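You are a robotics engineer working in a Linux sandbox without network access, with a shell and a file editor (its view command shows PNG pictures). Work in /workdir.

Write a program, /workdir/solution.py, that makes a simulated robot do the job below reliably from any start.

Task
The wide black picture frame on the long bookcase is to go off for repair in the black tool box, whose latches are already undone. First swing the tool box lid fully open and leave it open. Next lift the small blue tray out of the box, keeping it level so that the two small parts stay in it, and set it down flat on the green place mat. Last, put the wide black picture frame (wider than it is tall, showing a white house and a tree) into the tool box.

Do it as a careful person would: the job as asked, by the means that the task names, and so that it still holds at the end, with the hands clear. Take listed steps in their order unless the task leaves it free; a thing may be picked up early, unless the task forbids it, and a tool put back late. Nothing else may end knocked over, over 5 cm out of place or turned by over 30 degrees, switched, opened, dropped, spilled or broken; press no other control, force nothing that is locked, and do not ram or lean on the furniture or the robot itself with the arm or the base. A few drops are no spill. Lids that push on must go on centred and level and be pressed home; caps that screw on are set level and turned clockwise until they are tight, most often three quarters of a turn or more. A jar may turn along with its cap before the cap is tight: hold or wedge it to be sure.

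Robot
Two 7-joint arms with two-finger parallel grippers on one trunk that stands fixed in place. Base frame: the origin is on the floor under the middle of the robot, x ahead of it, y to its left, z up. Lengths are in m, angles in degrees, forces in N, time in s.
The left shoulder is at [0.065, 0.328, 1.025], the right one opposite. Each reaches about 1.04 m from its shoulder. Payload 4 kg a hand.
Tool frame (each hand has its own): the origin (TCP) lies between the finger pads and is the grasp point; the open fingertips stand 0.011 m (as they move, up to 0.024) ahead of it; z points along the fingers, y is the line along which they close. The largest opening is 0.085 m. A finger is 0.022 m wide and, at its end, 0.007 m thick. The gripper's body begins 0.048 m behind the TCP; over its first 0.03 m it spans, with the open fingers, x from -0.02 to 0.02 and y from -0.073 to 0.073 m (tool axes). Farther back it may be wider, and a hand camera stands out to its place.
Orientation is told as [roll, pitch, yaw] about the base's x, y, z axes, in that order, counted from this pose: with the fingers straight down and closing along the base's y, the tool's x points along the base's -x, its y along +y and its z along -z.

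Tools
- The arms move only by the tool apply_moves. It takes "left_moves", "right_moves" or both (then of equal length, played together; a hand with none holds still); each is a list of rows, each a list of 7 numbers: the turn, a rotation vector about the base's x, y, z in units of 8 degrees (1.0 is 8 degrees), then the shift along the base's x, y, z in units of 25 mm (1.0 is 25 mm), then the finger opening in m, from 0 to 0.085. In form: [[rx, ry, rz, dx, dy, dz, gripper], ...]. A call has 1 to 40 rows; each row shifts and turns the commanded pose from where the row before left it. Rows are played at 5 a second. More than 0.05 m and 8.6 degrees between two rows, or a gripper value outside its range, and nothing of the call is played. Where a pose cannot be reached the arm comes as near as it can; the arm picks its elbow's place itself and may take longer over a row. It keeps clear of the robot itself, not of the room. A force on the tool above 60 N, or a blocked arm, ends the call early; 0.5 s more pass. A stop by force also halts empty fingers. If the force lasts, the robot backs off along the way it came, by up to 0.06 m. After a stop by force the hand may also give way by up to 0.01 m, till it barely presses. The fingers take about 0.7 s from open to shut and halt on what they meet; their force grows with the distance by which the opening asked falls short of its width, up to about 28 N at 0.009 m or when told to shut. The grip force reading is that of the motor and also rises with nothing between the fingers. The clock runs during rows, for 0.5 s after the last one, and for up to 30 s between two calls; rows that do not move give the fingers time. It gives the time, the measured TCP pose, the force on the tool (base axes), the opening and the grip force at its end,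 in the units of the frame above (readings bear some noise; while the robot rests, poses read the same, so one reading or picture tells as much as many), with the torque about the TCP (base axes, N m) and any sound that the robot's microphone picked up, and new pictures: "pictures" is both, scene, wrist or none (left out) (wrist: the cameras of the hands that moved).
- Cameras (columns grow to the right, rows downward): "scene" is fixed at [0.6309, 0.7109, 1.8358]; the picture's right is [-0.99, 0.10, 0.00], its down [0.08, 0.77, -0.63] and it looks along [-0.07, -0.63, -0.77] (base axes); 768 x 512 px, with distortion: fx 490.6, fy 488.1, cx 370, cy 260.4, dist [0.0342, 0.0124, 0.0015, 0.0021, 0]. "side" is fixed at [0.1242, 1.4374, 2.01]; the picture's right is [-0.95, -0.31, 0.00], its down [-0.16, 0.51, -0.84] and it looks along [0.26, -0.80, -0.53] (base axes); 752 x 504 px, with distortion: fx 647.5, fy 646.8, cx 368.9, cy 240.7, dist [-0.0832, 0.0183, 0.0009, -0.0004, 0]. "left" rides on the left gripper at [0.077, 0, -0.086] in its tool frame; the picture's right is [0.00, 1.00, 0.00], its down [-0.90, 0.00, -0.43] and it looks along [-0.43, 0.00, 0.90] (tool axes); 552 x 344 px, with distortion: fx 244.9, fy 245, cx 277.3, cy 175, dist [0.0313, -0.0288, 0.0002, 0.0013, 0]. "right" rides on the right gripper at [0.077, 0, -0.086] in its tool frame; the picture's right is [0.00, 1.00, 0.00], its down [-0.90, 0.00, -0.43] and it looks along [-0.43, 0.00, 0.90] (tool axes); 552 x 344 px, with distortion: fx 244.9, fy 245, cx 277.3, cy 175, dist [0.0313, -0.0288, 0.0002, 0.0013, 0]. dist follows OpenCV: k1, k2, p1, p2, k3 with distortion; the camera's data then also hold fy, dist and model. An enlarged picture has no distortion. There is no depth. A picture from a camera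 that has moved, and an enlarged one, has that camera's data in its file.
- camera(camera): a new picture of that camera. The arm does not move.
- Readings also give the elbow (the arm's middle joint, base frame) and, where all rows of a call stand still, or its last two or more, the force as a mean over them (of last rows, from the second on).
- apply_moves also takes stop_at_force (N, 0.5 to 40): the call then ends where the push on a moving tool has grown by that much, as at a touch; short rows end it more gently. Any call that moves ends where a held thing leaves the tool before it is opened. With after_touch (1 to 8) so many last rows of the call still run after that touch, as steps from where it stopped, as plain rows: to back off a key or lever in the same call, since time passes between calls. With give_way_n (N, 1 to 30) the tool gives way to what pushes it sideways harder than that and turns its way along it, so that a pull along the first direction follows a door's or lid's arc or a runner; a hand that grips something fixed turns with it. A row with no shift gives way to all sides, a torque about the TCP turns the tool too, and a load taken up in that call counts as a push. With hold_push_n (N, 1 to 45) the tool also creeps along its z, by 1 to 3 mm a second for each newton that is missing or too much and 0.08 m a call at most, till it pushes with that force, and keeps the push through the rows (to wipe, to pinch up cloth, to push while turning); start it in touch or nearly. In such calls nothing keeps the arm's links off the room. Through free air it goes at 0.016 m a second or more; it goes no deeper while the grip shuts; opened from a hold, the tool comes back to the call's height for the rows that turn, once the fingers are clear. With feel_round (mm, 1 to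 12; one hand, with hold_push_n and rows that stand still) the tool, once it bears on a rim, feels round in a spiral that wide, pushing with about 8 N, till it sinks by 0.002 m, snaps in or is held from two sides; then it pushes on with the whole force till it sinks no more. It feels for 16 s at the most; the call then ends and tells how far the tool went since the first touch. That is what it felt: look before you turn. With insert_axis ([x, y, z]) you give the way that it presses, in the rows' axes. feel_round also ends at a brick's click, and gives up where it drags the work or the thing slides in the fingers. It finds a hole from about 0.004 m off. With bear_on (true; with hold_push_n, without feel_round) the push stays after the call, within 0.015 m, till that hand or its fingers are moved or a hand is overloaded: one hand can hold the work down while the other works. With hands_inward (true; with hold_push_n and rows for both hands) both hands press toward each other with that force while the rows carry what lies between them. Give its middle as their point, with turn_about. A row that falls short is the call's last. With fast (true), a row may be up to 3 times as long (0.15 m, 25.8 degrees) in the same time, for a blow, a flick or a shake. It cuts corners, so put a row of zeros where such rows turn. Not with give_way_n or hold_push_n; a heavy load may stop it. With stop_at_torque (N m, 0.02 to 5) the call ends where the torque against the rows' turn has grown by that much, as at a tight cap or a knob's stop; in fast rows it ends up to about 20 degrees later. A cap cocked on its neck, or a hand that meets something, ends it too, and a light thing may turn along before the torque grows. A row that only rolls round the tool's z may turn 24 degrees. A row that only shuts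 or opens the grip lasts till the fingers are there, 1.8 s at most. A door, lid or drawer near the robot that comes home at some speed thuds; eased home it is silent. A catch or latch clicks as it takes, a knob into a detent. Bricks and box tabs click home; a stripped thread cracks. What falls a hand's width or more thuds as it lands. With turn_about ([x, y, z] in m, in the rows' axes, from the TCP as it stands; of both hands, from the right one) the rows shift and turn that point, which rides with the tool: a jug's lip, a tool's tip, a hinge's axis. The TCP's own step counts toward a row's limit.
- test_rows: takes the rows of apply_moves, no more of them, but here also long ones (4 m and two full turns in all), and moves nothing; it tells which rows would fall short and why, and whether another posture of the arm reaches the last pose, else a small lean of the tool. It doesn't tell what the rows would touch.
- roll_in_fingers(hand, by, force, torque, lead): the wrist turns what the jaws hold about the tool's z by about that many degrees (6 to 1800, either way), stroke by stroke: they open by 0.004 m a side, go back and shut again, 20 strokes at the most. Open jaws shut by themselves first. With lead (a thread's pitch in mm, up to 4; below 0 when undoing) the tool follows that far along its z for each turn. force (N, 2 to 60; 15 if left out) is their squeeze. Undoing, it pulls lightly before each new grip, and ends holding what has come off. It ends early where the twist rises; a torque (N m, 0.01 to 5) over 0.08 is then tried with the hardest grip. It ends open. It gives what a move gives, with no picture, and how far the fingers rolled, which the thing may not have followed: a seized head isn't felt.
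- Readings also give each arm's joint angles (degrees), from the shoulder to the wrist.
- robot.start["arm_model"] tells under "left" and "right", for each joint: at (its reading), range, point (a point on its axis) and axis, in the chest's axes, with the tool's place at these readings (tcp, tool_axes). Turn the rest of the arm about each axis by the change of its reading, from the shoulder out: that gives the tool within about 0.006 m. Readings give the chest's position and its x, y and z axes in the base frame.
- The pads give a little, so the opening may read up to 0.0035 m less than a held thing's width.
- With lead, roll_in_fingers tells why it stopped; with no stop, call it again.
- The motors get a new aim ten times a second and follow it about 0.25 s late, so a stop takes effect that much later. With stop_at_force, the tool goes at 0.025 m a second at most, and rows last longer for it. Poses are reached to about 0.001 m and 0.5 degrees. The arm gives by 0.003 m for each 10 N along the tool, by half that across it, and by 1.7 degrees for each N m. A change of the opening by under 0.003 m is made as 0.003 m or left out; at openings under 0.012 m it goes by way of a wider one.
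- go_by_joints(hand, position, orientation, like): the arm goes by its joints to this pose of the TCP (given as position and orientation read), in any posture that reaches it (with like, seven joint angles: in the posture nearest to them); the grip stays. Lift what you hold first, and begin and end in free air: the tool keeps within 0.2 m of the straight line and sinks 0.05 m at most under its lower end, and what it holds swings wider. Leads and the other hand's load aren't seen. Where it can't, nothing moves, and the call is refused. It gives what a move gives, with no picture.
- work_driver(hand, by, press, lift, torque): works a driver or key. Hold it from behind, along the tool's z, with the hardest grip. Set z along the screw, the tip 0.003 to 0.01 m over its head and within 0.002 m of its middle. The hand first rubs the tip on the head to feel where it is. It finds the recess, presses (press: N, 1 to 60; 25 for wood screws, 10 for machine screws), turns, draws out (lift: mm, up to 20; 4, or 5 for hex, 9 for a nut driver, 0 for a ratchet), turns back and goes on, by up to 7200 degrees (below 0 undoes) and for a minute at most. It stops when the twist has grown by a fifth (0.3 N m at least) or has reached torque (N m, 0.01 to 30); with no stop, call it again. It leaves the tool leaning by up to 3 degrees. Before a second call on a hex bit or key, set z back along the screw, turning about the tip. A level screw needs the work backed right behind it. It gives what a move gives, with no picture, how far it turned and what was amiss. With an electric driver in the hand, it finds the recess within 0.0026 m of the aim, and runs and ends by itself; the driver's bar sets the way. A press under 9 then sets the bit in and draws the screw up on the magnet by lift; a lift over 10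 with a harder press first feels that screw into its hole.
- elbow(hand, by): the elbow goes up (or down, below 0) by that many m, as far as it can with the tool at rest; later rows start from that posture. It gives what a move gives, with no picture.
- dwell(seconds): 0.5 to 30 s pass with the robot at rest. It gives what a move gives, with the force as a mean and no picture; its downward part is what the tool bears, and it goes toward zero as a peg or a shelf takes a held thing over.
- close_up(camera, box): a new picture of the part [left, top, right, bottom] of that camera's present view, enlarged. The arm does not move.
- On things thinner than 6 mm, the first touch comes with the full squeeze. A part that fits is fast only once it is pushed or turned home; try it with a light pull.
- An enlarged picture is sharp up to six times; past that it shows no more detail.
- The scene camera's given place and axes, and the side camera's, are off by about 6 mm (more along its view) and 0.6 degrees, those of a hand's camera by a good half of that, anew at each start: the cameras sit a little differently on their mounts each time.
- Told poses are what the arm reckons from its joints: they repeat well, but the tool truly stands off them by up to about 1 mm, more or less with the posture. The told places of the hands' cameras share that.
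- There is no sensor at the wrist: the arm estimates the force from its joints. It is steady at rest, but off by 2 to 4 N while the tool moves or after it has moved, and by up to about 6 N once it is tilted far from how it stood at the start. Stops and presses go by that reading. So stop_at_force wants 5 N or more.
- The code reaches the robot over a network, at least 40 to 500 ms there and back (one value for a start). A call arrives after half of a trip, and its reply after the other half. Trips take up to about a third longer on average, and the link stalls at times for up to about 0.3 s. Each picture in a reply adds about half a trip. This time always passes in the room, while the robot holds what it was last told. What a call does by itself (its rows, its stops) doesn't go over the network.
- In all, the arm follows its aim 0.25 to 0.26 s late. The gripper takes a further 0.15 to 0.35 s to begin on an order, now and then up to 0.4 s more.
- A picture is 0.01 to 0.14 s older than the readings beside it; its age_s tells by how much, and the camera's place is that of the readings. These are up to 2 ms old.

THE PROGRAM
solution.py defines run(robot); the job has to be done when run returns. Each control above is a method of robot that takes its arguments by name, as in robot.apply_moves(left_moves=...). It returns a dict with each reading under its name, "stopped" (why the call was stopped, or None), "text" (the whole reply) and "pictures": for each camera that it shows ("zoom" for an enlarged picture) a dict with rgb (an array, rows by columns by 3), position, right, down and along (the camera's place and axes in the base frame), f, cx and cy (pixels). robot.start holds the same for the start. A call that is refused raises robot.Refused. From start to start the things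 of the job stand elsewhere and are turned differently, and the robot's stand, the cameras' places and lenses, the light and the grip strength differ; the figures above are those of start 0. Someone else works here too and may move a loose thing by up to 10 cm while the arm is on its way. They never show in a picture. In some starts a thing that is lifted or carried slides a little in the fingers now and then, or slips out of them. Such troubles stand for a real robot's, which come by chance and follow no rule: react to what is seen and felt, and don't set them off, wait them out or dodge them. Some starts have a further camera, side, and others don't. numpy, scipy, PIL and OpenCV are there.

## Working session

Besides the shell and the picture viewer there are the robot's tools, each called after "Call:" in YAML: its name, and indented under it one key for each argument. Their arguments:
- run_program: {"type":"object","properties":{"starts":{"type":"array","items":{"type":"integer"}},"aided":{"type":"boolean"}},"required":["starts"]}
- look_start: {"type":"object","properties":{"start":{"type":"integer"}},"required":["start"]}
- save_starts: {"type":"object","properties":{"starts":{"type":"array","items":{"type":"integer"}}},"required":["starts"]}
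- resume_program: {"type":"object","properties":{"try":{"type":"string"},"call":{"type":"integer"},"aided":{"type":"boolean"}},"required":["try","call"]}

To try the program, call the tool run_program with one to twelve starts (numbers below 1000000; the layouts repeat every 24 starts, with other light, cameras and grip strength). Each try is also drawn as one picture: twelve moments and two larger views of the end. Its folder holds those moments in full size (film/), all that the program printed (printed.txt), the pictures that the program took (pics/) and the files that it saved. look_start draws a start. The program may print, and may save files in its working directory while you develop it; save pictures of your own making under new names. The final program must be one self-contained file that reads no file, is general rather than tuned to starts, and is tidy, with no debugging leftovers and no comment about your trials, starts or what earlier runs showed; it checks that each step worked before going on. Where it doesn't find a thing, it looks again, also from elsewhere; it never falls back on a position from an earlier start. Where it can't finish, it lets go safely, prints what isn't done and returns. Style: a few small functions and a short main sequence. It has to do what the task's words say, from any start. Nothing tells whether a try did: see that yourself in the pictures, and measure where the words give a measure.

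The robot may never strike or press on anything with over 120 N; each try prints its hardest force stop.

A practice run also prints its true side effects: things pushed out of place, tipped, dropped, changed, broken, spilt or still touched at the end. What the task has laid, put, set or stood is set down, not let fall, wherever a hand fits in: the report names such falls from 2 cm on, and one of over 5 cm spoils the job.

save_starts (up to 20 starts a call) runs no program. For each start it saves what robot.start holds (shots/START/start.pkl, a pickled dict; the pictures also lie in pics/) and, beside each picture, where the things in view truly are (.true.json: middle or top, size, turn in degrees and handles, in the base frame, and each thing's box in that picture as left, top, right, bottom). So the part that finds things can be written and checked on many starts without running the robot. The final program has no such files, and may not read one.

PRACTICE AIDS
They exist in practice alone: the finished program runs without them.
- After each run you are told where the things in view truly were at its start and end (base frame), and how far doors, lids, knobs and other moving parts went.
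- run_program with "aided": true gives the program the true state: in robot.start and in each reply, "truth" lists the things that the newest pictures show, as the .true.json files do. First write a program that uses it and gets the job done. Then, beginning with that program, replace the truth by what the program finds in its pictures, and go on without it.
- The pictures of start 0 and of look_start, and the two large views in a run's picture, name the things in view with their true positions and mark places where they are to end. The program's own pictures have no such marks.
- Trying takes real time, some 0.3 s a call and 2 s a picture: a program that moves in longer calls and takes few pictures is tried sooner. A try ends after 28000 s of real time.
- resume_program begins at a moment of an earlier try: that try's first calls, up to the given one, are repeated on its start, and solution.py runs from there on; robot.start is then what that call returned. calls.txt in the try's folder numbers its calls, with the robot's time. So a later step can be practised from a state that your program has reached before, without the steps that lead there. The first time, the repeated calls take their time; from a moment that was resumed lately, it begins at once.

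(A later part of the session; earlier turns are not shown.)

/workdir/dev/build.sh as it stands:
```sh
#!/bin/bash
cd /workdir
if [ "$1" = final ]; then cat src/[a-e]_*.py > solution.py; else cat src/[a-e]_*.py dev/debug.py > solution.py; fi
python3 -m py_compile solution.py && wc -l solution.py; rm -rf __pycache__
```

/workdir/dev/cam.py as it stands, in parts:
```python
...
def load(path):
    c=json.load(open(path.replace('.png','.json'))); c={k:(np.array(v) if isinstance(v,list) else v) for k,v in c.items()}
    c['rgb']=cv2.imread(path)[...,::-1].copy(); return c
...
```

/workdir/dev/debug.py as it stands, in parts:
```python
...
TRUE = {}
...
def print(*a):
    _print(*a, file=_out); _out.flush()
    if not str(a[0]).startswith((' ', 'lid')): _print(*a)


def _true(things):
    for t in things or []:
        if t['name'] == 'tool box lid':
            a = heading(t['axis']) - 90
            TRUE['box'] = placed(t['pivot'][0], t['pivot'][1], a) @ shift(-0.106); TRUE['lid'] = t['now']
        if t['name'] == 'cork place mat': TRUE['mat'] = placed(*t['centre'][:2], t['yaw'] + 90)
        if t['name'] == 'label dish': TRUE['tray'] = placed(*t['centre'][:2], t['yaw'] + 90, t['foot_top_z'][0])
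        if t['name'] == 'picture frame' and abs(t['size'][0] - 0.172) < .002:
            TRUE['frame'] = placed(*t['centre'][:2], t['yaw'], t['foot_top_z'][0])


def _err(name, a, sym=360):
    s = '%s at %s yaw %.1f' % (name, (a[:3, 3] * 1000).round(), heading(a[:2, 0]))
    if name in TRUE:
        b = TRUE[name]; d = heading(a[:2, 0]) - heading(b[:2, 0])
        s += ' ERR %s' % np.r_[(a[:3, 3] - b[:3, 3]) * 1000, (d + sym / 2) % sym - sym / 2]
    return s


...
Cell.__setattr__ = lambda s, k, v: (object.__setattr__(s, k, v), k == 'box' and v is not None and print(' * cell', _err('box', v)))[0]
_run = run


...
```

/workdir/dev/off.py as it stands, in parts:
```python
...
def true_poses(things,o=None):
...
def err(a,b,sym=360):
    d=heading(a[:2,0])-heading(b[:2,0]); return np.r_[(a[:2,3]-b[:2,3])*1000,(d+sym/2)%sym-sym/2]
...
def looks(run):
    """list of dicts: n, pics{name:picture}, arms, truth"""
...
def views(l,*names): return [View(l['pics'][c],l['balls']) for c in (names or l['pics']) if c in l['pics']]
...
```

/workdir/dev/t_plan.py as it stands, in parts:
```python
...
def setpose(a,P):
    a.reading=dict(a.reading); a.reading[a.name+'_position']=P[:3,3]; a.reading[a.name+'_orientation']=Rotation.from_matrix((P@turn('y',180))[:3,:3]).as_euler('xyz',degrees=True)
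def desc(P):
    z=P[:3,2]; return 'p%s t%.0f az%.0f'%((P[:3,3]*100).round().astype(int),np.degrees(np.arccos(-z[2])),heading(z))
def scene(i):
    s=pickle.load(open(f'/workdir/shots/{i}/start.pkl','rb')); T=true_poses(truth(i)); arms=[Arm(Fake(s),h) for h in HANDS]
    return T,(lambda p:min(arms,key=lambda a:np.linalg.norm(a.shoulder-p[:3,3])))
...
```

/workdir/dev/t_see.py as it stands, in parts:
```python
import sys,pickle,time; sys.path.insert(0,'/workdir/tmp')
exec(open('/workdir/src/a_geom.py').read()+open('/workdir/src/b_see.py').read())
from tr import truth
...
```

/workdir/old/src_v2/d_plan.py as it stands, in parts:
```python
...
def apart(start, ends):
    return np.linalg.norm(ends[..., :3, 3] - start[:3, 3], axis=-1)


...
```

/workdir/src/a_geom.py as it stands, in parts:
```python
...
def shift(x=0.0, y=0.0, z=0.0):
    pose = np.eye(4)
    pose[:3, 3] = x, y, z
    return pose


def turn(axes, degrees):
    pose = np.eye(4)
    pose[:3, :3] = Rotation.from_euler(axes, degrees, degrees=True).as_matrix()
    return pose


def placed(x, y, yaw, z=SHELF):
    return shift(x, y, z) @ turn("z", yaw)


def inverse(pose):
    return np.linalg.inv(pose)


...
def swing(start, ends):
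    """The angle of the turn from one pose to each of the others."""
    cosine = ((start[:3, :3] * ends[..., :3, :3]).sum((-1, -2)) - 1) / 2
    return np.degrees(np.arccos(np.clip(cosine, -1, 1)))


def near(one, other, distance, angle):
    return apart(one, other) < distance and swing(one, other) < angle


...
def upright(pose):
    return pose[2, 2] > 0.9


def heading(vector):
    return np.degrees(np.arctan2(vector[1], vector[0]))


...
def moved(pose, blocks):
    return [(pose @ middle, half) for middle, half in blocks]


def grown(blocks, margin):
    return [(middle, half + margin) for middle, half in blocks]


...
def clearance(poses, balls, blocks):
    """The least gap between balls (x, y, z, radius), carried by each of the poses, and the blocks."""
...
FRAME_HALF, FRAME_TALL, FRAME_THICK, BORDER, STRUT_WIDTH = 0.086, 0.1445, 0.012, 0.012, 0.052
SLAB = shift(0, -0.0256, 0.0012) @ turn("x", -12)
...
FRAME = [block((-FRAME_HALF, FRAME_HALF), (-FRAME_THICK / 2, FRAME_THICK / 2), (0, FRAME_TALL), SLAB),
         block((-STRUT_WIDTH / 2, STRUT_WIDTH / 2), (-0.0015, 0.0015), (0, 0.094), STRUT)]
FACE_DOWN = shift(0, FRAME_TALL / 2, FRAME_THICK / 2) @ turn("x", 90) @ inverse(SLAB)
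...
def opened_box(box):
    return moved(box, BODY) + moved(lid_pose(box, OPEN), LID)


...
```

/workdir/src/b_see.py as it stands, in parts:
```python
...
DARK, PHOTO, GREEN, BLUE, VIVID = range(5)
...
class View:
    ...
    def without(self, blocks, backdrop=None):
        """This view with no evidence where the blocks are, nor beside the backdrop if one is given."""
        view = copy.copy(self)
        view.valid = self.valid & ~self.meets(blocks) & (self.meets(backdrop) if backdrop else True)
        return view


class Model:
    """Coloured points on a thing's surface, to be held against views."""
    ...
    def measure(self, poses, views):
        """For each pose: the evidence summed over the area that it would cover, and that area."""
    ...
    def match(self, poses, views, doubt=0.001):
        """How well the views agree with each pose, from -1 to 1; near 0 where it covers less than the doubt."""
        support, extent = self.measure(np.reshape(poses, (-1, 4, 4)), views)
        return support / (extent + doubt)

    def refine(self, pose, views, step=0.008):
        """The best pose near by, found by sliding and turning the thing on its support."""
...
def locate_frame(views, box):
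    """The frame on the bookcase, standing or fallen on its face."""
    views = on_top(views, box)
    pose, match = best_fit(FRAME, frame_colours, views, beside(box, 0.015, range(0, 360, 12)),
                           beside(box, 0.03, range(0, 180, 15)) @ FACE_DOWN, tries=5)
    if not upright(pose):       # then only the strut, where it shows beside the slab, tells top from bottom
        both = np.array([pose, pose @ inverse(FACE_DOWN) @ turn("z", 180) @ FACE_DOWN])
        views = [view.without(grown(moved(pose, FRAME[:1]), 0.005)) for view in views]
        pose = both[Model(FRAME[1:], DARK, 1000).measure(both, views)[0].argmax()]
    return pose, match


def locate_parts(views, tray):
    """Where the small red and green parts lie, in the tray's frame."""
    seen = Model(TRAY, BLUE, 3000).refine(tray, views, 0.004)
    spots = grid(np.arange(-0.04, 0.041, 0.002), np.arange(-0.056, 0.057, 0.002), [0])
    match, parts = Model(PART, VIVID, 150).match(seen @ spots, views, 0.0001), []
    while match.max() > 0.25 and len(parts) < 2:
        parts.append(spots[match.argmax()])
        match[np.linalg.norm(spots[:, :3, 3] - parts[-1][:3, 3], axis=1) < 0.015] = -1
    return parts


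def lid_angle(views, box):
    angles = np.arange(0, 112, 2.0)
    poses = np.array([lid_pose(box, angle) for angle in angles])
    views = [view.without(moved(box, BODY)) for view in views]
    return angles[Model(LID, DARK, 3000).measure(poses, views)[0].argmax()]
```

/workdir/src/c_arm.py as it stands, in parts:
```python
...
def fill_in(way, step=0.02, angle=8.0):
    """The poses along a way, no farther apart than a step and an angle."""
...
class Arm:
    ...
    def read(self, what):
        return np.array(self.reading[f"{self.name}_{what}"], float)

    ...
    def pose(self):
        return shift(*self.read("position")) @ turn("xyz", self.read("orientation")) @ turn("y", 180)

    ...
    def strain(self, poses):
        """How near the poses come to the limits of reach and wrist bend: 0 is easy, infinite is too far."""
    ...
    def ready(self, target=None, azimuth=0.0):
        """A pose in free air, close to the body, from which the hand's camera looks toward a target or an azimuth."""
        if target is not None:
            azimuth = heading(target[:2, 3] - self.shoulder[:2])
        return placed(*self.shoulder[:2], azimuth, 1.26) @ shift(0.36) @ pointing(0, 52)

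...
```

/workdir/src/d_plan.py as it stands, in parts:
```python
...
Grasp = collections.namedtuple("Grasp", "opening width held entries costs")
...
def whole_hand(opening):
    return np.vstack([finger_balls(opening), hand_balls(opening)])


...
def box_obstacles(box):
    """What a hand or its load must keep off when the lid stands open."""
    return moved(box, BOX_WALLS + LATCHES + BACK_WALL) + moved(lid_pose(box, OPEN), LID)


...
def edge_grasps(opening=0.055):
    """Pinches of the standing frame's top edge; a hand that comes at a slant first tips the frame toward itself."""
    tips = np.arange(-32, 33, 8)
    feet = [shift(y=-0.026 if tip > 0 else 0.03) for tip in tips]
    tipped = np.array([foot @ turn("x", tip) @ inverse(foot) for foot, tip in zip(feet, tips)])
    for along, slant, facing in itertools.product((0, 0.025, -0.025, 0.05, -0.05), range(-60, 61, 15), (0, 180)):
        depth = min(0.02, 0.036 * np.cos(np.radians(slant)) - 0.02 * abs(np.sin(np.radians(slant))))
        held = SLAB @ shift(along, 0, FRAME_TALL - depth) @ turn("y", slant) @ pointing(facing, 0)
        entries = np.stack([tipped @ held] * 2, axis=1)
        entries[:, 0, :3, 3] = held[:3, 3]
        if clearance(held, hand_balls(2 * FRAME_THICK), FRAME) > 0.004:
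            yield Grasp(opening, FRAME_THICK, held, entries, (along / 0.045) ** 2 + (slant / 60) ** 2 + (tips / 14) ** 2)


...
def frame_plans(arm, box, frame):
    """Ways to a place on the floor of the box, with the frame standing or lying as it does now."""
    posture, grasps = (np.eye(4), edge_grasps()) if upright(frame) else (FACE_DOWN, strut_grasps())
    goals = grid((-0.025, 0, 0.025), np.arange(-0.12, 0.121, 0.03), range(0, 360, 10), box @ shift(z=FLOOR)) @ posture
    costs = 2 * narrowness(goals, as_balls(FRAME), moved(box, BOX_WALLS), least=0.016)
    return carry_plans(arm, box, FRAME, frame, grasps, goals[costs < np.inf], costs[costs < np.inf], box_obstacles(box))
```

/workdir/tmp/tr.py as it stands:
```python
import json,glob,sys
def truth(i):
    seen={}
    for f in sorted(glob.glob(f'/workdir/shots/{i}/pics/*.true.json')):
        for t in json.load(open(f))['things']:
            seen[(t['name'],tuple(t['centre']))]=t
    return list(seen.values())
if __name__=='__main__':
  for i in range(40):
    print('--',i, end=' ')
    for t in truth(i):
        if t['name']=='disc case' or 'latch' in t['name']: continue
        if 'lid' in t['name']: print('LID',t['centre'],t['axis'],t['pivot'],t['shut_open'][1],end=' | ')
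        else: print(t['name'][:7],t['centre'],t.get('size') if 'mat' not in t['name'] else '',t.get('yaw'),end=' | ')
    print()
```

```bash
cd /workdir && cat dev/off.py dev/t_plan.py dev/base.py && cat tmp/i6.py && ls runs | tr '\n' ' '
```

```text
"""offline harness: load logs, rebuild views"""
import sys,pickle,time,glob,os
exec(''.join(open(f).read() for f in sorted(glob.glob('/workdir/src/[a-e]_*.py'))))
np.set_printoptions(suppress=True,precision=1,linewidth=220)
def true_poses(things,o=None):
    o={} if o is None else o
    for t in things or []:
        if t['name']=='tool box lid':
            a=heading(t['axis'])-90; o['box']=placed(t['pivot'][0],t['pivot'][1],a)@shift(-0.106); o['lid']=t['now']
        if t['name']=='cork place mat': o['mat']=placed(*t['centre'][:2],t['yaw']+90)
        if t['name']=='label dish': o['tray']=placed(*t['centre'][:2],t['yaw']+90,t['foot_top_z'][0]); o['tray_t']=t
        if t['name']=='picture frame' and abs(t['size'][0]-0.172)<.002: o['frame']=placed(*t['centre'][:2],t['yaw'],t['foot_top_z'][0]) if t['tilt']<60 else placed(*t['centre'][:2],t['yaw'])@shift(0,-0.01)@FACE_DOWN; o['frame_t']=t
    return o
def err(a,b,sym=360):
    d=heading(a[:2,0])-heading(b[:2,0]); return np.r_[(a[:2,3]-b[:2,3])*1000,(d+sym/2)%sym-sym/2]
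class Fake:
    def __init__(s,st): s.start=st
def looks(run):
    """list of dicts: n, pics{name:picture}, arms, truth"""
    L=pickle.load(open(f'{run}/log.pkl','rb')); arms=[Arm(Fake(L[0][2]),h) for h in HANDS]; T=true_poses(L[0][2].get('truth')); out=[]; prev=None
    for n,(name,k,r) in enumerate(L):
        true_poses(r.get('truth'),T)
        if 'left_position' in r:
            for a in arms: a.reading=r
        if name=='camera':
            if prev!='camera' or k['camera'] in out[-1]['pics']: out.append(dict(n=n,pics={},arms=[copy.copy(a) for a in arms],balls=np.vstack([a.balls() for a in arms])))
            out[-1]['pics'].update(r['pictures']); out[-1]['T']=dict(T)
        prev=name
    return out
def views(l,*names): return [View(l['pics'][c],l['balls']) for c in (names or l['pics']) if c in l['pics']]
def undist(p):
    K=np.array([[p['f'],0,p['cx']],[0,p.get('fy',p['f']),p['cy']],[0,0,1.]]); return cv2.undistort(p['rgb'],K,np.array(p.get('dist',np.zeros(5)),float))
def draw(im,v,blocks,col):
    for b in blocks:
        c=apply(inverse(v.pose),corners([b]))
        px=c[:,:2]/np.maximum(c[:,2:],0.005)*v.lens[[0,1],[0,1]]+v.lens[:2,2]
        for i in range(8):
            for j in (1,2,4):
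                if not i&j and c[i,2]>0.02 and c[i|j,2]>0.02: cv2.line(im,tuple((px[i]*16).round().astype(int).tolist()),tuple((px[i|j]*16).round().astype(int).tolist()),col,1,cv2.LINE_AA,4)
def panel(l,c,layer=None,shapes=(),w=552,g=0.7):
    v=View(l['pics'][c],l['balls']); im=(255*(undist(l['pics'][c])/255.)**g).astype(np.uint8)
    if layer is not None: im=np.repeat((127+127*v.maps[layer]*cv2.resize(np.uint8(v.valid),v.maps.shape[:0:-1],interpolation=0)).astype(np.uint8)[...,None],3,2)
    im=np.ascontiguousarray(im)
    for b,col in shapes: draw(im,v,b,col)
    return cv2.resize(im,(w,int(w*0.65)),interpolation=cv2.INTER_AREA)
def save(name,ims,cols):
    ims=list(ims)
    while len(ims)%cols: ims.append(np.zeros_like(ims[0]))
    cv2.imwrite('/workdir/tmp/'+name,np.vstack([np.hstack(ims[i:i+cols]) for i in range(0,len(ims),cols)])[...,::-1])
import sys; sys.path.insert(0,'/workdir/tmp'); sys.path.insert(0,'/workdir/dev')
from off import *
from tr import truth
def setpose(a,P):
    a.reading=dict(a.reading); a.reading[a.name+'_position']=P[:3,3]; a.reading[a.name+'_orientation']=Rotation.from_matrix((P@turn('y',180))[:3,:3]).as_euler('xyz',degrees=True)
def desc(P):
    z=P[:3,2]; return 'p%s t%.0f az%.0f'%((P[:3,3]*100).round().astype(int),np.degrees(np.arccos(-z[2])),heading(z))
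def scene(i):
    s=pickle.load(open(f'/workdir/shots/{i}/start.pkl','rb')); T=true_poses(truth(i)); arms=[Arm(Fake(s),h) for h in HANDS]
    return T,(lambda p:min(arms,key=lambda a:np.linalg.norm(a.shoulder-p[:3,3])))
def first(g):
    p=next(g,None); return p and p.way
if __name__=='__main__':
  for i in map(int,sys.argv[1:]):
    T,nearest=scene(i); box=T['box']; t=time.time()
    a=nearest(box); setpose(a,a.ready(box)); p=first(lid_plans(a,box)); print(i,'lid',a.name[0],p and 't%.0f'%np.degrees(np.arccos(-p[1][2,2])),end=' ')
    tray=box@shift(z=FLOOR); a=nearest(between(box,T['mat'],0.3)); setpose(a,a.ready(box))
    p=first(tray_plans(a,box,tray,[shift(y=0.02),shift(y=-0.02)],T['mat'])); print('| tray',p and 't%.0f'%np.degrees(np.arccos(-p[1][2,2])),p and '%.2f sl%.0f'%(a.strain(np.array(p)).max(),1000*apart(p[2],p[3])),end=' ')
    a=nearest(T['frame']); setpose(a,a.ready(T['frame']))
    p=first(frame_plans(a,box,T['frame'])); print('| frame',((inverse(box)@T['frame'])[:2,3]*100).round(),round(heading((inverse(box)@T['frame'])[:2,0])),p and desc(p[1]),p and 'drag%.0f sl%.0f'%(1000*apart(p[1],p[2]),1000*apart(p[2],p[3])),'->',p and desc(p[-1]),p and '%.2f'%a.strain(np.array(p)).max(),'%.1fs'%(time.time()-t))
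import numpy as np, pickle
from scipy.spatial.transform import Rotation as Rot
R0=np.diag([-1.,1.,-1.])
def rpy2R(o): return Rot.from_euler('xyz',o,degrees=True).as_matrix()@R0
def R2rpy(R): return Rot.from_matrix(R@R0).as_euler('xyz',degrees=True)
class Bot:
    def __init__(s,robot):
        s.r=robot; s.last=robot.start; s.grip={'left':0.085,'right':0.085}; s.n=0; s.log=[]
    def pose(s,h): return np.array(s.last[h+'_position']),rpy2R(s.last[h+'_orientation'])
    def rows(s,h,way,step=0.04,turn=7.5,grip=None):
        p,R=s.pose(h); out=[]
        g=s.grip[h] if grip is None else grip
        for q,Q in way:
            q=np.array(q,float); w=Rot.from_matrix(Q@R.T).as_rotvec(degrees=True); d=q-p
            n=max(1,int(np.ceil(max(np.linalg.norm(d)/step,np.linalg.norm(w)/turn))))
            out+=[list(w/n/8)+list(d/n/0.025)+[g]]*n
            p,R=q,Q
        return [[float(x) for x in r] for r in out]
    def go(s,h,way,step=0.04,turn=7.5,grip=None,pictures='none',**k):
        rows=s.rows(h,way,step,turn,grip)
        if grip is not None: s.grip[h]=grip
        while rows:
            s.last=s.r.apply_moves(**{h+'_moves':rows[:40]},pictures=pictures if len(rows)<=40 else 'none',**k); rows=rows[40:]
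            if s.last['stopped']: break
        s.show(h,way[-1][0]); s.log.append(s.last)
        return s.last
    def show(s,h,t=None):
        l=s.last
        print(h,'t',l['time'],'tgt',np.round(t,4) if t is not None else None,l[h+'_position'],l[h+'_orientation'],'F',l[h+'_contact_force'],'T',l[h+'_wrist_torque'],'op',l[h+'_opening'],'q',l[h+'_joint angles'],'stop',l['stopped'])
    def keep(s,r): s.log.append(r); return r
    def save(s): pickle.dump(s.log,open('log.pkl','wb'))
import sys; sys.path.insert(0,'/workdir/dev')
from off import *
for run in sys.argv[1:]:
  last=None; out=[]
  for l in looks(run):
    T=l['T']
    if T.get('lid',0)<90 or len(l['pics'])<3: continue
    vs=views(l); box=T['box']; r=l['arms'][1]; low=r.pose[2,3]<1.24
    rest=all(near(a.pose,a.ready(),0.01,3) for a in l['arms'])
    if rest:
        b,m=locate_open_box(vs,box@placed(.02,.03,3,0)); out.append('B%s%.2f'%(err(b,box).round().astype(int),m))
    if (inverse(box)@T['tray'])[1,3]>0.2 and (low or rest):
        t=time.time(); f,m=locate_frame(vs,box,last if low else None); last=f
        gone=abs((inverse(box)@T['frame'])[1,3])<0.2
        out.append('%s%s%s%.2f'%('gone' if gone else 'h' if low else 'F','d' if f[2,2]<0.5 else '',err(f,T['frame']).round().astype(int),m))
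  print(run[5:],*out,flush=True)
003_start20 004_start0 005_start0 006_start8 007_start24 008_start0 009_start0 010_start0 011_start1 011_start2 011_start3 011_start4 011_start5 011_start6 012_start1 012_start11 012_start20 012_start9 013_start10 013_start12 013_start13 013_start14 013_start15 013_start16 013_start17 013_start18 013_start19 013_start21 013_start7 013_start9 
```

```bash
cd /workdir && cat > tmp/j1.py <<'E'
import sys; sys.path.insert(0,'/workdir/dev')
from off import *
for run in sys.argv[1:]:
  out=[]
  for l in looks(run):
    T=l['T']
    if T.get('lid',0)<90 or len(l['pics'])<3: continue
    vs=views(l); box=T['box']; r=l['arms'][1]; low=r.pose[2,3]<1.24
    rest=all(near(a.pose,a.ready(),0.01,3) for a in l['arms'])
    if rest:
        b=Model(opened_box(np.eye(4)), DARK, 8000).refine(box@placed(.01,.01,2,0), vs, 0.016); out.append('B%s l%.0f'%(err(b,box).round().astype(int),lid_angle(vs,b)))
    if (inverse(box)@T['tray'])[1,3]>0.2 and rest:
        t=time.time(); f,m=locate_frame(vs,box)
        gone=abs((inverse(box)@T['frame'])[1,3])<0.2
        out.append('%s%s%s%.2f %.0fs'%('gone' if gone else 'F','d' if f[2,2]<0.5 else '',err(f,T['frame']).round().astype(int),m,time.time()-t))
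  print(run[5:],*out,flush=True)
E
(timeout 570 python3 tmp/j1.py runs/013_start1[0-6] > tmp/j1a.txt &) ; timeout 570 python3 tmp/j1.py runs/013_start{17,18,19,21,7,9}; sleep 5; cat tmp/j1a.txt
```

```text
013_start17 B[ 4 -1  0] l100 B[ 4 -1  0] l100 B[ 5 -2  1] l100 F[-3  0 -1]0.52 9s B[ 5 -2  1] l100 F[-4 -1 -1]0.52 12s B[ 5 -1  0] l100 goned[ 117  -54 -118]0.18 13s
013_start18 B[ 9 -7 -1] l102 B[ 9 -5 -1] l100 B[ 8 -6  0] l102 F[8 1 1]0.39 12s B[ 9 -4 -2] l100 F[8 1 1]0.39 14s B[ 8 -5 -2] l100 goned[161 -96  87]0.14 13s
013_start19 B[-2 -5  1] l100 B[-1 -4  1] l98 B[-1 -5  0] l98 F[1 8 1]0.42 11s B[-1 -6  0] l98 F[0 8 1]0.42 12s B[-1 -4  1] l98 goned[ 124 -108   87]0.11 13s
013_start21 B[ 9 -1  0] l102 B[ 9 -1  0] l102 B[ 9 -2  0] l100 F[0 1 0]0.78 10s B[ 9 -2  0] l100 F[0 1 0]0.78 10s B[ 8 -1  0] l104 goned[-160  817  -28]0.00 14s
013_start7 B[ 4 -2 -1] l100 B[ 4 -2 -1] l100 B[ 4 -3 -1] l100 F[-1 -5  0]0.68 11s B[ 6 -3  0] l100 F[-1 -5  0]0.68 9s B[ 4 -5  0] l100 F[-1 -3  1]0.68 9s B[ 4 -2 -1] l100 goned[163 -78  44]0.23 15s
013_start9 B[ 6 -5  1] l102 B[ 6 -5  1] l102 B[ 8 -5  0] l100 F[ 9 -4  0]0.80 10s B[ 8 -5  0] l100 F[ 9 -4  0]0.80 10s B[ 7 -4  0] l100 F[10 -4  1]0.79 12s B[ 6 -4  0] l100 Fd[ 1 -6  1]0.84 9s B[ 7 -4  0] l100 Fd[ 1 -6  1]0.84 9s
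013_start10 B[ 6 -1  0] l100 B[ 6 -1  0] l100 B[ 6 -2  0] l100 F[ 4 -1  1]0.39 13s B[ 6 -1  0] l100 F[ 4 -1  1]0.39 10s B[6 0 0] l100 gone[  94 -172  122]-0.41 15s
013_start12 B[ 4 -7  0] l100 B[ 3 -7  0] l102 B[ 4 -7  0] l100 F[5 0 0]0.81 10s B[ 2 -6  0] l102 F[5 0 0]0.81 10s B[ 5 -7  0] l102 goned[ 166 -100  -81]0.16 13s
013_start13 B[ 3 -8  1] l104 B[ 3 -8  1] l104 B[ 5 -8  0] l104 F[ 3  2 -1]0.73 12s B[ 5 -8  0] l104 F[ 3  2 -1]0.73 12s B[ 3 -6  1] l104 goned[ 176  -83 -122]0.25 14s
013_start14 B[ 2 -4  0] l102 B[ 3 -4  0] l100 B[ 3 -5  0] l102 F[-2  0  1]0.31 17s B[ 2 -6  0] l102 F[-1  0  1]0.31 17s B[ 4 -5 -1] l100 goned[150 -87 -98]0.11 13s
013_start15 B[  2 -11   0] l100 B[  2 -11   0] l100 B[  3 -10   0] l100 F[2 0 1]0.44 9s B[  3 -10   0] l100 F[2 0 1]0.44 11s B[  2 -10   0] l100 goned[ 180  -71 -121]0.28 12s
013_start16 B[0 0 0] l100 B[-1  0  0] l100 B[-1  0  0] l100 F[-6  5 -2]0.81 11s B[-1  0  0] l100 F[-7  5 -3]0.81 10s B[-2  0  0] l100 goned[ 133 -106  -74]0.05 16s
```

```bash
cd /workdir && cat tmp/tr.py; python3 - <<'E'
import sys; sys.path.insert(0,'/workdir/tmp'); sys.path.insert(0,'/workdir/dev')
from off import *
from tr import truth
for t in truth(5): print(t)
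for i in range(24):
    T=true_poses(truth(i)); box=T['box']
    out=[]
    for t in truth(i):
        if 'centre' in t and t['name'] not in ('label dish','tool box lid'):
            p=inverse(box)@np.r_[t['centre'],1]
            out.append('%s(%.0f,%.0f)%s'%(t['name'][:9],p[0]*100,p[1]*100,(np.array(t['size'])*100).round().astype(int)))
    print(i,*out)
E
```

```text
import json,glob,sys
def truth(i):
    seen={}
    for f in sorted(glob.glob(f'/workdir/shots/{i}/pics/*.true.json')):
        for t in json.load(open(f))['things']:
            seen[(t['name'],tuple(t['centre']))]=t
    return list(seen.values())
if __name__=='__main__':
  for i in range(40):
    print('--',i, end=' ')
    for t in truth(i):
        if t['name']=='disc case' or 'latch' in t['name']: continue
        if 'lid' in t['name']: print('LID',t['centre'],t['axis'],t['pivot'],t['shut_open'][1],end=' | ')
        else: print(t['name'][:7],t['centre'],t.get('size') if 'mat' not in t['name'] else '',t.get('yaw'),end=' | ')
    print()
{'name': 'tool box lid', 'centre': [0.677, 0.01, 1.095], 'handles': [[0.568, 0.01, 1.06]], 'moves': 'turns', 'axis': [0.0, 1.0, 0.0], 'pivot': [0.786, 0.01, 1.053], 'now': -0.0, 'shut_open': [0.0, 100.0], 'box': [235, 159, 455, 285]}
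{'name': 'cork place mat', 'centre': [0.759, 0.337, 0.931], 'size': [0.2, 0.24, 0.003], 'yaw': 97.0, 'tilt': 0, 'foot_top_z': [0.93, 0.933], 'box': [120, 289, 263, 421]}
{'name': 'picture frame', 'centre': [0.679, -0.373, 1.002], 'size': [0.172, 0.063, 0.144], 'yaw': -134.0, 'tilt': 0, 'foot_top_z': [0.93, 1.074], 'box': [432, 154, 508, 211]}
{'name': 'tool box left latch', 'centre': [0.547, 0.122, 1.02], 'handles': [[0.52, 0.122, 1.019]], 'moves': 'turns', 'axis': [0.0, -1.0, 0.0], 'pivot': [0.569, 0.122, 1.025], 'now': 90.0, 'shut_open': [0.0, 90.0], 'box': [349, 305, 376, 337]}
{'name': 'tool box right latch', 'centre': [0.547, -0.102, 1.02], 'handles': [[0.52, -0.102, 1.019]], 'moves': 'turns', 'axis': [0.0, -1.0, 0.0], 'pivot': [0.569, -0.102, 1.025], 'now': 90.0, 'shut_open': [0.0, 90.0], 'box': [420, 245, 455, 272]}
{'name': 'picture frame', 'centre': [0.675, 0.549, 0.99], 'size': [0.151, 0.052, 0.119], 'yaw': -104.0, 'tilt': 0, 'foot_top_z': [0.93, 1.049], 'box': [43, 386, 168, 484]}
{'name': 'disc case', 'centre': [0.627, 0.327, 0.812], 'size': [0.01, 0.142, 0.125], 'yaw': -90.0, 'tilt': 0, 'foot_top_z': [0.75, 0.875]}
{'name': 'disc case', 'centre': [0.63, 0.351, 0.812], 'size': [0.01, 0.142, 0.125], 'yaw': -90.0, 'tilt': 0, 'foot_top_z': [0.75, 0.875], 'box': [246, 434, 271, 469]}
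{'name': 'disc case', 'centre': [0.628, 0.291, 0.812], 'size': [0.01, 0.142, 0.125], 'yaw': -90.0, 'tilt': 0, 'foot_top_z': [0.75, 0.875]}
{'name': 'disc case', 'centre': [0.635, 0.339, 0.812], 'size': [0.01, 0.142, 0.125], 'yaw': -90.0, 'tilt': 0, 'foot_top_z': [0.75, 0.875]}
{'name': 'disc case', 'centre': [0.633, 0.303, 0.812], 'size': [0.01, 0.142, 0.125], 'yaw': -90.0, 'tilt': 0, 'foot_top_z': [0.75, 0.875]}
{'name': 'disc case', 'centre': [0.635, 0.315, 0.812], 'size': [0.01, 0.142, 0.125], 'yaw': -90.0, 'tilt': 0, 'foot_top_z': [0.75, 0.875]}
{'name': 'disc case', 'centre': [0.632, 0.267, 0.812], 'size': [0.01, 0.142, 0.125], 'yaw': -90.0, 'tilt': 0, 'foot_top_z': [0.75, 0.875]}
{'name': 'disc case', 'centre': [0.636, 0.279, 0.812], 'size': [0.01, 0.142, 0.125], 'yaw': -90.0, 'tilt': 0, 'foot_top_z': [0.75, 0.875]}
{'name': 'disc case', 'centre': [0.629, 0.255, 0.812], 'size': [0.01, 0.142, 0.125], 'yaw': -90.0, 'tilt': 0, 'foot_top_z': [0.75, 0.875]}
{'name': 'disc case', 'centre': [0.631, 0.243, 0.812], 'size': [0.01, 0.142, 0.125], 'yaw': -90.0, 'tilt': 0, 'foot_top_z': [0.75, 0.875]}Traceback (most recent call last):
  File "<stdin>", line 11, in <module>
KeyError: 'size'
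```

```bash
cd /workdir && cat > tmp/j2.py <<'E'
import sys; sys.path.insert(0,'/workdir/tmp'); sys.path.insert(0,'/workdir/dev')
from t_plan import *
def others(i):
    o=[]
    for t in truth(i):
        if t['name']=='picture frame' and abs(t['size'][0]-0.172)>.002 or t['name'] not in ('picture frame','label dish','tool box lid','cork place mat','disc case') and 'size' in t:
            o.append((t['name'],shift(*t['centre'])@turn('z',t['yaw']),np.array(t['size'])/2))
    return o
if __name__=='__main__':
  for i in map(int,sys.argv[1:]):
    T,nearest=scene(i); box=T['box']
    a=nearest(T['frame']); setpose(a,a.ready(T['frame']))
    pl=next(frame_plans(a,box,T['frame'])); p=pl.way
    way=fill_in([a.pose,*p]); hand=whole_hand(pl.opening)
    s=''
    for n,m,h in others(i):
        s+=' %s@%s h%.0f gap %.0f'%(n[:9],((inverse(box)@m)[:2,3]*100).round().astype(int),h[2]*200,1000*clearance(way,hand,[(m,h)]).min())
    print(i,'frame',((inverse(box)@T['frame'])[:2,3]*100).round(),round(heading((inverse(box)@T['frame'])[:2,0])),desc(p[2]),'->',desc(p[-1]),'box gap %.0f'%(1000*clearance(way,hand,box_obstacles(box)).min()),'depth %.0f'%(1000*(FRAME_TALL-(inverse(T['frame']@SLAB)@p[2])[2,3])),s,flush=True)
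E
(python3 tmp/j2.py $(seq 0 11) > tmp/j2a.txt &); python3 tmp/j2.py $(seq 12 23) > tmp/j2b.txt; sleep 8; cat tmp/j2a.txt tmp/j2b.txt
```

```text
0 frame [ -5. -38.] 37 p[ 63 -37 106] t46 az25 -> p[ 68  -5 107] t46 az58 box gap 26 depth 11  picture f@[-1 54] h12 gap 490
1 frame [ -2. -33.] 71 p[ 66 -32 106] t46 az59 -> p[ 68  -5 107] t46 az58 box gap 26 depth 11  picture f@[-1 54] h12 gap 490
2 frame [  5. -40.] -24 p[ 73 -39 106] t46 az-36 -> p[ 68  -5 107] t46 az58 box gap 26 depth 11  picture f@[-1 54] h12 gap 490
3 frame [ -2. -29.] 146 p[ 61 -28 106] t46 az-22 -> p[ 63  -2 107] t46 az72 box gap 44 depth 11  picture f@[-1 54] h12 gap 457
4 frame [  4. -40.] -28 p[ 72 -39 106] t46 az-40 -> p[ 68  -5 107] t46 az58 box gap 26 depth 11  picture f@[-1 54] h12 gap 490
5 frame [ -0. -38.] -134 p[ 68 -38 107] t61 az53 -> p[ 68  -2 108] t61 az77 box gap 40 depth 1  picture f@[-1 54] h12 gap 462
6 frame [  4. -46.] -144 p[ 67 -45 106] t46 az48 -> p[ 63  -2 107] t46 az72 box gap 48 depth 11  picture f@[-1 54] h12 gap 457
7 frame [ -9. -40.] 102 p[ 54 -39 105] t32 az82 -> p[ 63  -2 106] t32 az60 box gap 30 depth 20  picture f@[-1 54] h12 gap 468
8 frame [  2. -31.] 138 p[ 74 -26 107] t61 az-35 -> p[ 73   3 108] t61 az67 box gap 34 depth 1 
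9 frame [ 11. -45.] 94 p[ 74 -39 106] t46 az-74 -> p[ 63   0 107] t46 az72 box gap 42 depth 11 
10 frame [ -2. -36.] -61 p[ 66 -30 107] t61 az-68 -> p[ 68   3 108] t61 az73 box gap 26 depth 1 
11 frame [ 12. -35.] 152 p[ 75 -29 106] t46 az-16 -> p[ 63   0 107] t46 az72 box gap 42 depth 11 
12 frame [ 14. -38.] 107 p[ 80 -38 107] t62 az-62 -> p[ 68  -2 108] t61 az77 box gap 23 depth -6  picture f@[-1 54] h12 gap 462
13 frame [ 10. -31.] 156 p[ 73 -30 106] t46 az-12 -> p[ 63  -2 107] t46 az72 box gap 48 depth 11  picture f@[-1 54] h12 gap 457
14 frame [  0. -34.] -177 p[ 68 -34 106] t46 az15 -> p[ 68  -5 107] t46 az72 box gap 42 depth 11  picture f@[-1 54] h12 gap 487
15 frame [ -5. -40.] 164 p[ 58 -34 106] t46 az-4 -> p[ 63   0 107] t46 az72 box gap 42 depth 11 
16 frame [ 12. -30.] 122 p[ 79 -30 106] t48 az-39 -> p[ 68  -5 107] t46 az72 box gap 18 depth 5  picture f@[-1 54] h12 gap 487
17 frame [ -7. -38.] 131 p[ 56 -32 106] t46 az-37 -> p[ 63   0 107] t46 az72 box gap 42 depth 11 
18 frame [  4. -34.] -40 p[ 67 -33 106] t46 az-52 -> p[ 63  -2 107] t46 az68 box gap 28 depth 11  picture f@[-1 54] h12 gap 465
19 frame [ -4. -31.] -15 p[ 64 -25 106] t46 az-27 -> p[ 68   0 107] t46 az58 box gap 26 depth 11 
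20 frame [  5. -46.] -2 p[ 19 -83 105] t19 az-85 -> p[ 49 -47 106] t19 az7 box gap 33 depth 20  tool box@[0 0] h13 gap -28
21 frame [ 11. -41.] 105 p[ 74 -35 106] t46 az-63 -> p[ 63   0 107] t46 az72 box gap 42 depth 11 
22 frame [  8. -44.] -14 p[ 76 -38 106] t46 az-26 -> p[ 68   0 107] t46 az58 box gap 26 depth 11 
23 frame [  5. -47.] -63 p[ 73 -41 107] t61 az-70 -> p[ 68   3 108] t61 az73 box gap 26 depth 1 
```

```bash
cd /workdir && python3 - <<'E'
import sys; sys.path.insert(0,'/workdir/dev')
from off import *
for run in sorted(glob.glob('runs/01[1-3]_*')):
    L=pickle.load(open(f'{run}/log.pkl','rb')); T={}; seen={}
    for name,k,r in L:
        true_poses(r.get('truth'),T)
        for t in r.get('truth') or []:
            if 'size' in t and t['name'] not in ('label dish','cork place mat','disc case') and abs(t['size'][0]-0.172)>.002 and 'box' in T:
                seen.setdefault((t['name'],tuple(t['size'])),((inverse(T['box'])@np.r_[t['centre'],1])[:3].round(3).tolist(),t['yaw']))
    print(run[5:],seen)
E
```

```text
011_start1 {('picture frame', (0.151, 0.052, 0.119)): ([-0.005, 0.539, 0.06], -104.0), ('tool box', (0.4, 0.224, 0.128)): ([-0.002, 0.0, 0.064], -90.0)}Traceback (most recent call last):
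  File "<stdin>", line 9, in <module>
KeyError: 'centre'
```

```bash
cd /workdir && python3 - <<'E'
import sys; sys.path.insert(0,'/workdir/dev')
from off import *
for run in sorted(glob.glob('runs/01[1-3]_*')):
    L=pickle.load(open(f'{run}/log.pkl','rb')); T={}; seen={}
    for name,k,r in L:
        true_poses(r.get('truth'),T)
        for t in r.get('truth') or []:
            if 'size' in t and 'centre' in t and t['name'] not in ('label dish','cork place mat','disc case','tool box') and abs(t['size'][0]-0.172)>.002 and 'box' in T:
                seen.setdefault((t['name'],tuple(t['size'])),((inverse(T['box'])@np.r_[t['centre'],1])[:3].round(3).tolist(),t['yaw']))
    print(run[5:],seen)
E
```

```text
011_start1 {('picture frame', (0.151, 0.052, 0.119)): ([-0.005, 0.539, 0.06], -104.0)}
011_start2 {('picture frame', (0.151, 0.052, 0.119)): ([-0.005, 0.539, 0.06], -104.0), ('fader cap', (0.012, 0.02, 0.012)): ([-0.001, 0.02, 0.014], -89.0)}
011_start3 {('picture frame', (0.151, 0.052, 0.119)): ([-0.005, 0.539, 0.06], -104.0), ('tape box', (0.186, 0.186, 0.016)): ([-0.008, -0.321, -0.14], -88.0)}
011_start4 {('picture frame', (0.151, 0.052, 0.119)): ([-0.005, 0.539, 0.06], -104.0), ('tape box', (0.186, 0.186, 0.016)): ([-0.008, -0.321, -0.14], -88.0)}
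011_start5 {('picture frame', (0.151, 0.052, 0.119)): ([-0.005, 0.539, 0.06], -104.0), ('fader cap', (0.012, 0.02, 0.012)): ([-0.0, -0.02, 0.014], -89.0), ('tape box', (0.186, 0.186, 0.016)): ([-0.016, -0.32, -0.14], -88.0)}
011_start6 {('picture frame', (0.151, 0.052, 0.119)): ([-0.005, 0.539, 0.06], -104.0), ('tape box', (0.186, 0.186, 0.016)): ([-0.008, -0.321, -0.14], -88.0)}
012_start1 {('picture frame', (0.151, 0.052, 0.119)): ([-0.005, 0.539, 0.06], -104.0), ('fader cap', (0.012, 0.02, 0.012)): ([0.0, 0.02, 0.014], -90.0), ('tape box', (0.186, 0.186, 0.016)): ([-0.01, -0.322, -0.14], -88.0), ('picture frame', (0.091, 0.067, 0.153)): ([0.0, 0.796, 0.077], -104.0), ('picture frame', (0.075, 0.065, 0.15)): ([0.0, 0.897, 0.075], -104.0), ('picture frame', (0.119, 0.09, 0.208)): ([0.012, 1.02, 0.104], -104.0)}
012_start11 {('tape box', (0.186, 0.186, 0.016)): ([-0.008, -0.321, -0.14], -88.0), ('picture frame', (0.151, 0.052, 0.119)): ([-0.005, 0.539, 0.06], -104.0), ('fader cap', (0.012, 0.02, 0.012)): ([0.001, 0.02, 0.014], -91.0)}
012_start20 {('fader cap', (0.012, 0.02, 0.012)): ([0.0, 0.02, 0.014], -134.0), ('picture frame', (0.151, 0.052, 0.119)): ([-0.002, 0.538, 0.06], -149.0), ('tape box', (0.186, 0.186, 0.016)): ([-0.017, -0.322, -0.14], -133.0), ('picture frame', (0.184, 0.115, 0.267)): ([0.08, -0.874, 0.133], -141.0)}
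012_start9 {('tape box', (0.186, 0.186, 0.016)): ([-0.008, -0.321, -0.14], -88.0), ('picture frame', (0.151, 0.052, 0.119)): ([-0.005, 0.539, 0.06], -104.0), ('fader cap', (0.012, 0.02, 0.012)): ([-0.001, 0.02, 0.014], -90.0)}
013_start10 {('fader cap', (0.012, 0.02, 0.012)): ([-0.0, 0.021, 0.014], -91.0), ('picture frame', (0.151, 0.052, 0.119)): ([-0.033, 0.536, 0.06], -104.0), ('tape box', (0.186, 0.186, 0.016)): ([-0.019, -0.324, -0.14], -88.0)}
013_start12 {('picture frame', (0.151, 0.052, 0.119)): ([-0.005, 0.539, 0.06], -104.0), ('fader cap', (0.012, 0.02, 0.012)): ([0.001, 0.019, 0.014], -91.0), ('tape box', (0.186, 0.186, 0.016)): ([-0.005, -0.319, -0.14], -88.0)}
013_start13 {('picture frame', (0.151, 0.052, 0.119)): ([-0.005, 0.539, 0.06], -104.0), ('tape box', (0.186, 0.186, 0.016)): ([-0.008, -0.321, -0.14], -88.0), ('fader cap', (0.012, 0.02, 0.012)): ([-0.0, 0.02, 0.014], -91.0)}
013_start14 {('picture frame', (0.151, 0.052, 0.119)): ([-0.005, 0.539, 0.06], -104.0), ('fader cap', (0.012, 0.02, 0.012)): ([-0.0, 0.02, 0.014], -91.0), ('tape box', (0.186, 0.186, 0.016)): ([-0.009, -0.32, -0.14], -88.0)}
013_start15 {('tape box', (0.186, 0.186, 0.016)): ([-0.008, -0.321, -0.14], -88.0), ('picture frame', (0.151, 0.052, 0.119)): ([-0.005, 0.539, 0.06], -104.0), ('fader cap', (0.012, 0.02, 0.012)): ([-0.0, 0.021, 0.014], -91.0)}
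013_start16 {('picture frame', (0.151, 0.052, 0.119)): ([-0.005, 0.539, 0.06], -104.0), ('fader cap', (0.012, 0.02, 0.012)): ([-0.001, 0.02, 0.014], -90.0), ('tape box', (0.186, 0.186, 0.016)): ([-0.017, -0.329, -0.14], -88.0)}
013_start17 {('tape box', (0.186, 0.186, 0.016)): ([-0.008, -0.321, -0.14], -88.0), ('picture frame', (0.151, 0.052, 0.119)): ([-0.005, 0.539, 0.06], -104.0), ('fader cap', (0.012, 0.02, 0.012)): ([0.0, 0.021, 0.014], -90.0)}
013_start18 {('picture frame', (0.151, 0.052, 0.119)): ([-0.005, 0.539, 0.06], -104.0), ('tape box', (0.186, 0.186, 0.016)): ([-0.008, -0.321, -0.14], -88.0), ('fader cap', (0.012, 0.02, 0.012)): ([-0.0, 0.021, 0.014], -91.0)}
013_start19 {('fader cap', (0.012, 0.02, 0.012)): ([-0.0, 0.019, 0.014], -91.0), ('picture frame', (0.151, 0.052, 0.119)): ([-0.033, 0.538, 0.06], -104.0), ('tape box', (0.186, 0.186, 0.016)): ([-0.019, -0.322, -0.14], -88.0)}
013_start21 {('tape box', (0.186, 0.186, 0.016)): ([-0.008, -0.321, -0.14], -88.0), ('picture frame', (0.151, 0.052, 0.119)): ([-0.005, 0.539, 0.06], -104.0), ('fader cap', (0.012, 0.02, 0.012)): ([0.0, 0.019, 0.014], -90.0)}
013_start7 {('picture frame', (0.151, 0.052, 0.119)): ([-0.005, 0.539, 0.06], -104.0), ('tape box', (0.186, 0.186, 0.016)): ([-0.008, -0.321, -0.14], -88.0), ('fader cap', (0.012, 0.02, 0.012)): ([-0.0, 0.021, 0.014], -91.0), ('picture frame', (0.184, 0.115, 0.267)): ([0.102, -0.869, 0.133], -96.0)}
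013_start9 {('tape box', (0.186, 0.186, 0.016)): ([-0.008, -0.321, -0.14], -88.0), ('picture frame', (0.151, 0.052, 0.119)): ([-0.005, 0.539, 0.06], -104.0), ('fader cap', (0.012, 0.02, 0.012)): ([-0.0, 0.02, 0.014], -91.0), ('picture frame', (0.184, 0.115, 0.267)): ([0.103, -0.87, 0.133], -96.0)}
```

```bash
cd /workdir && python3 - <<'E'
import re
p='src/d_plan.py'; s=open(p).read()
s=s.replace("""            yield Grasp(opening, FRAME_THICK, held, entries, (along / 0.045) ** 2 + (slant / 60) ** 2 + (tips / 14) ** 2)""",
"""            costs = (along / 0.045) ** 2 + (slant / 48) ** 4 + (tips / 14) ** 2
            yield Grasp(opening, FRAME_THICK, held, entries, costs)""")
open(p,'w').write(s)
p='tmp/j2.py'; s=open(p).read()
s=s.replace("for n,m,h in others(i):","for n,m,h in [('gold',box@placed(0.102,-0.87,-96,0.133),np.array([0.092,0.058,0.134]))]:")
s=s.replace("'box gap","'strain %.2f'%a.strain(way).max(),'drag%.0f sl%.0f'%(1000*apart(p[1],p[2]),1000*apart(p[2],p[3])),'box gap")
open(p,'w').write(s)
E
(python3 tmp/j2.py $(seq 0 11) > tmp/j2a.txt &); python3 tmp/j2.py $(seq 12 23) > tmp/j2b.txt; sleep 8; cat tmp/j2a.txt tmp/j2b.txt
```

```text
0 frame [ -5. -38.] 37 p[ 63 -37 105] t32 az17 -> p[ 68  -5 106] t32 az50 strain 0.51 drag0 sl28 box gap 29 depth 20  gold@[ 10 -87] h27 gap 330
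1 frame [ -2. -33.] 71 p[ 66 -32 105] t32 az51 -> p[ 68  -5 106] t32 az50 strain 0.50 drag0 sl12 box gap 29 depth 20  gold@[ 10 -87] h27 gap 323
2 frame [  5. -40.] -24 p[ 73 -39 105] t32 az-44 -> p[ 68  -5 106] t32 az50 strain 0.50 drag0 sl51 box gap 29 depth 20  gold@[ 10 -87] h27 gap 332
3 frame [ -2. -29.] 146 p[ 61 -28 106] t46 az-22 -> p[ 63  -2 107] t46 az72 strain 0.04 drag0 sl12 box gap 44 depth 11  gold@[ 10 -87] h27 gap 447
4 frame [  4. -40.] -28 p[ 72 -39 106] t46 az-40 -> p[ 68  -5 107] t46 az58 strain 0.03 drag0 sl28 box gap 26 depth 11  gold@[ 10 -87] h27 gap 331
5 frame [ -0. -38.] -134 p[ 68 -37 106] t46 az58 -> p[ 68  -5 107] t46 az72 strain 0.36 drag0 sl12 box gap 42 depth 11  gold@[ 10 -87] h27 gap 220
6 frame [  4. -46.] -144 p[ 67 -45 106] t46 az48 -> p[ 63  -2 107] t46 az72 strain 0.04 drag0 sl28 box gap 48 depth 11  gold@[ 10 -87] h27 gap 175
7 frame [ -9. -40.] 102 p[ 54 -39 105] t32 az82 -> p[ 63  -2 106] t32 az60 strain 0.27 drag0 sl51 box gap 30 depth 20  gold@[ 10 -87] h27 gap 214
8 frame [  2. -31.] 138 p[ 73 -24 106] t46 az-30 -> p[ 72  -2 107] t46 az72 strain 0.96 drag0 sl28 box gap 32 depth 11  gold@[ 10 -87] h27 gap 443
9 frame [ 11. -45.] 94 p[ 74 -39 106] t46 az-74 -> p[ 63   0 107] t46 az72 strain 0.71 drag0 sl51 box gap 42 depth 11  gold@[ 10 -87] h27 gap 301
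10 frame [ -2. -36.] -61 p[ 66 -30 106] t46 az-73 -> p[ 68   0 107] t46 az58 strain 0.20 drag0 sl12 box gap 26 depth 11  gold@[ 10 -87] h27 gap 384
11 frame [ 12. -35.] 152 p[ 75 -29 106] t46 az-16 -> p[ 63   0 107] t46 az72 strain 0.05 drag0 sl126 box gap 42 depth 11  gold@[ 10 -87] h27 gap 372
12 frame [ 14. -38.] 107 p[ 80 -38 106] t48 az-54 -> p[ 68  -5 107] t46 az72 strain 0.36 drag19 sl83 box gap 29 depth 5  gold@[ 10 -87] h27 gap 358
13 frame [ 10. -31.] 156 p[ 73 -30 106] t46 az-12 -> p[ 63  -2 107] t46 az72 strain 0.04 drag0 sl101 box gap 48 depth 11  gold@[ 10 -87] h27 gap 406
14 frame [  0. -34.] -177 p[ 68 -34 106] t46 az15 -> p[ 68  -5 107] t46 az72 strain 0.36 drag0 sl12 box gap 42 depth 11  gold@[ 10 -87] h27 gap 358
15 frame [ -5. -40.] 164 p[ 58 -34 106] t46 az-4 -> p[ 63   0 107] t46 az72 strain 0.05 drag0 sl28 box gap 42 depth 11  gold@[ 10 -87] h27 gap 332
16 frame [ 12. -30.] 122 p[ 79 -30 106] t48 az-39 -> p[ 68  -5 107] t46 az72 strain 0.37 drag19 sl85 box gap 18 depth 5  gold@[ 10 -87] h27 gap 427
17 frame [ -7. -38.] 131 p[ 56 -32 106] t46 az-37 -> p[ 63   0 107] t46 az72 strain 0.05 drag0 sl51 box gap 42 depth 11  gold@[ 10 -87] h27 gap 365
18 frame [  4. -34.] -40 p[ 67 -33 105] t32 az-60 -> p[ 63  -5 106] t32 az50 strain 0.20 drag0 sl28 box gap 29 depth 20  gold@[ 10 -87] h27 gap 393
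19 frame [ -4. -31.] -15 p[ 64 -25 106] t46 az-27 -> p[ 68   0 107] t46 az58 strain 0.08 drag0 sl28 box gap 26 depth 11  gold@[ 10 -87] h27 gap 427
20 frame [  5. -46.] -2 p[ 19 -83 105] t19 az-85 -> p[ 49 -47 106] t19 az7 strain 0.00 drag0 sl51 box gap 33 depth 20  gold@[ 10 -87] h27 gap 256
21 frame [ 11. -41.] 105 p[ 74 -35 106] t46 az-63 -> p[ 63   0 107] t46 az72 strain 0.19 drag0 sl76 box gap 42 depth 11  gold@[ 10 -87] h27 gap 337
22 frame [  8. -44.] -14 p[ 76 -38 106] t46 az-26 -> p[ 68   0 107] t46 az58 strain 0.08 drag0 sl76 box gap 26 depth 11  gold@[ 10 -87] h27 gap 287
23 frame [  5. -47.] -63 p[ 73 -41 106] t46 az-75 -> p[ 68   0 107] t46 az58 strain 0.54 drag0 sl29 box gap 26 depth 11  gold@[ 10 -87] h27 gap 267
```

```bash
cd /workdir && python3 - <<'E'
p='src/b_see.py'; s=open(p).read()
old=s[s.index("    if not upright(pose):       # then only"):s.index("def locate_parts")]
new='''    if upright(pose):
        return pose, match
    # Only the strut, where it shows beside the slab, tells top from bottom. A shadow looks a little alike.
    both = np.array([pose, pose @ inverse(FACE_DOWN) @ turn("z", 180) @ FACE_DOWN])
    views = [view.without(grown(moved(pose, FRAME[:1]), 0.005)) for view in views]
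    return both[Model(FRAME[1:], DARK, 1000).measure(both, views)[0].argmax()], match - 0.35


'''
s=s.replace(old,new); open(p,'w').write(s)
p='dev/debug.py'; s=open(p).read()
s=s.replace("""            TRUE['frame'] = placed(*t['centre'][:2], t['yaw'], t['foot_top_z'][0])
""","""            TRUE['frame'] = placed(*t['centre'][:2], t['yaw'], t['foot_top_z'][0]) if t['tilt'] < 60 else placed(*t['centre'][:2], t['yaw']) @ shift(0, -0.01) @ FACE_DOWN
""")
s=s.replace("_run = run\n","""_confirm = confirm


def confirm(what, model, views, pose, leeway):
    seen = model.refine(pose, views, leeway / 4)
    print(' * confirm', _err(what, seen, 180 if what == 'tray' else 360), 'match %.2f moved %.0f mm %.0f deg' % (model.match(seen, views)[0], 1000 * apart(seen, pose), swing(seen, pose)))
    return _confirm(what, model, views, pose, leeway)


_lp = locate_parts
locate_parts = lambda *a: (lambda r: (print(' * parts', [(p[:2, 3] * 1000).round().tolist() for p in r]), r)[1])(_lp(*a))
_run = run
""")
open(p,'w').write(s)
E
dev/build.sh; rm -rf old/src_v3; cp -r src old/src_v3
```

```text
995 solution.py
```

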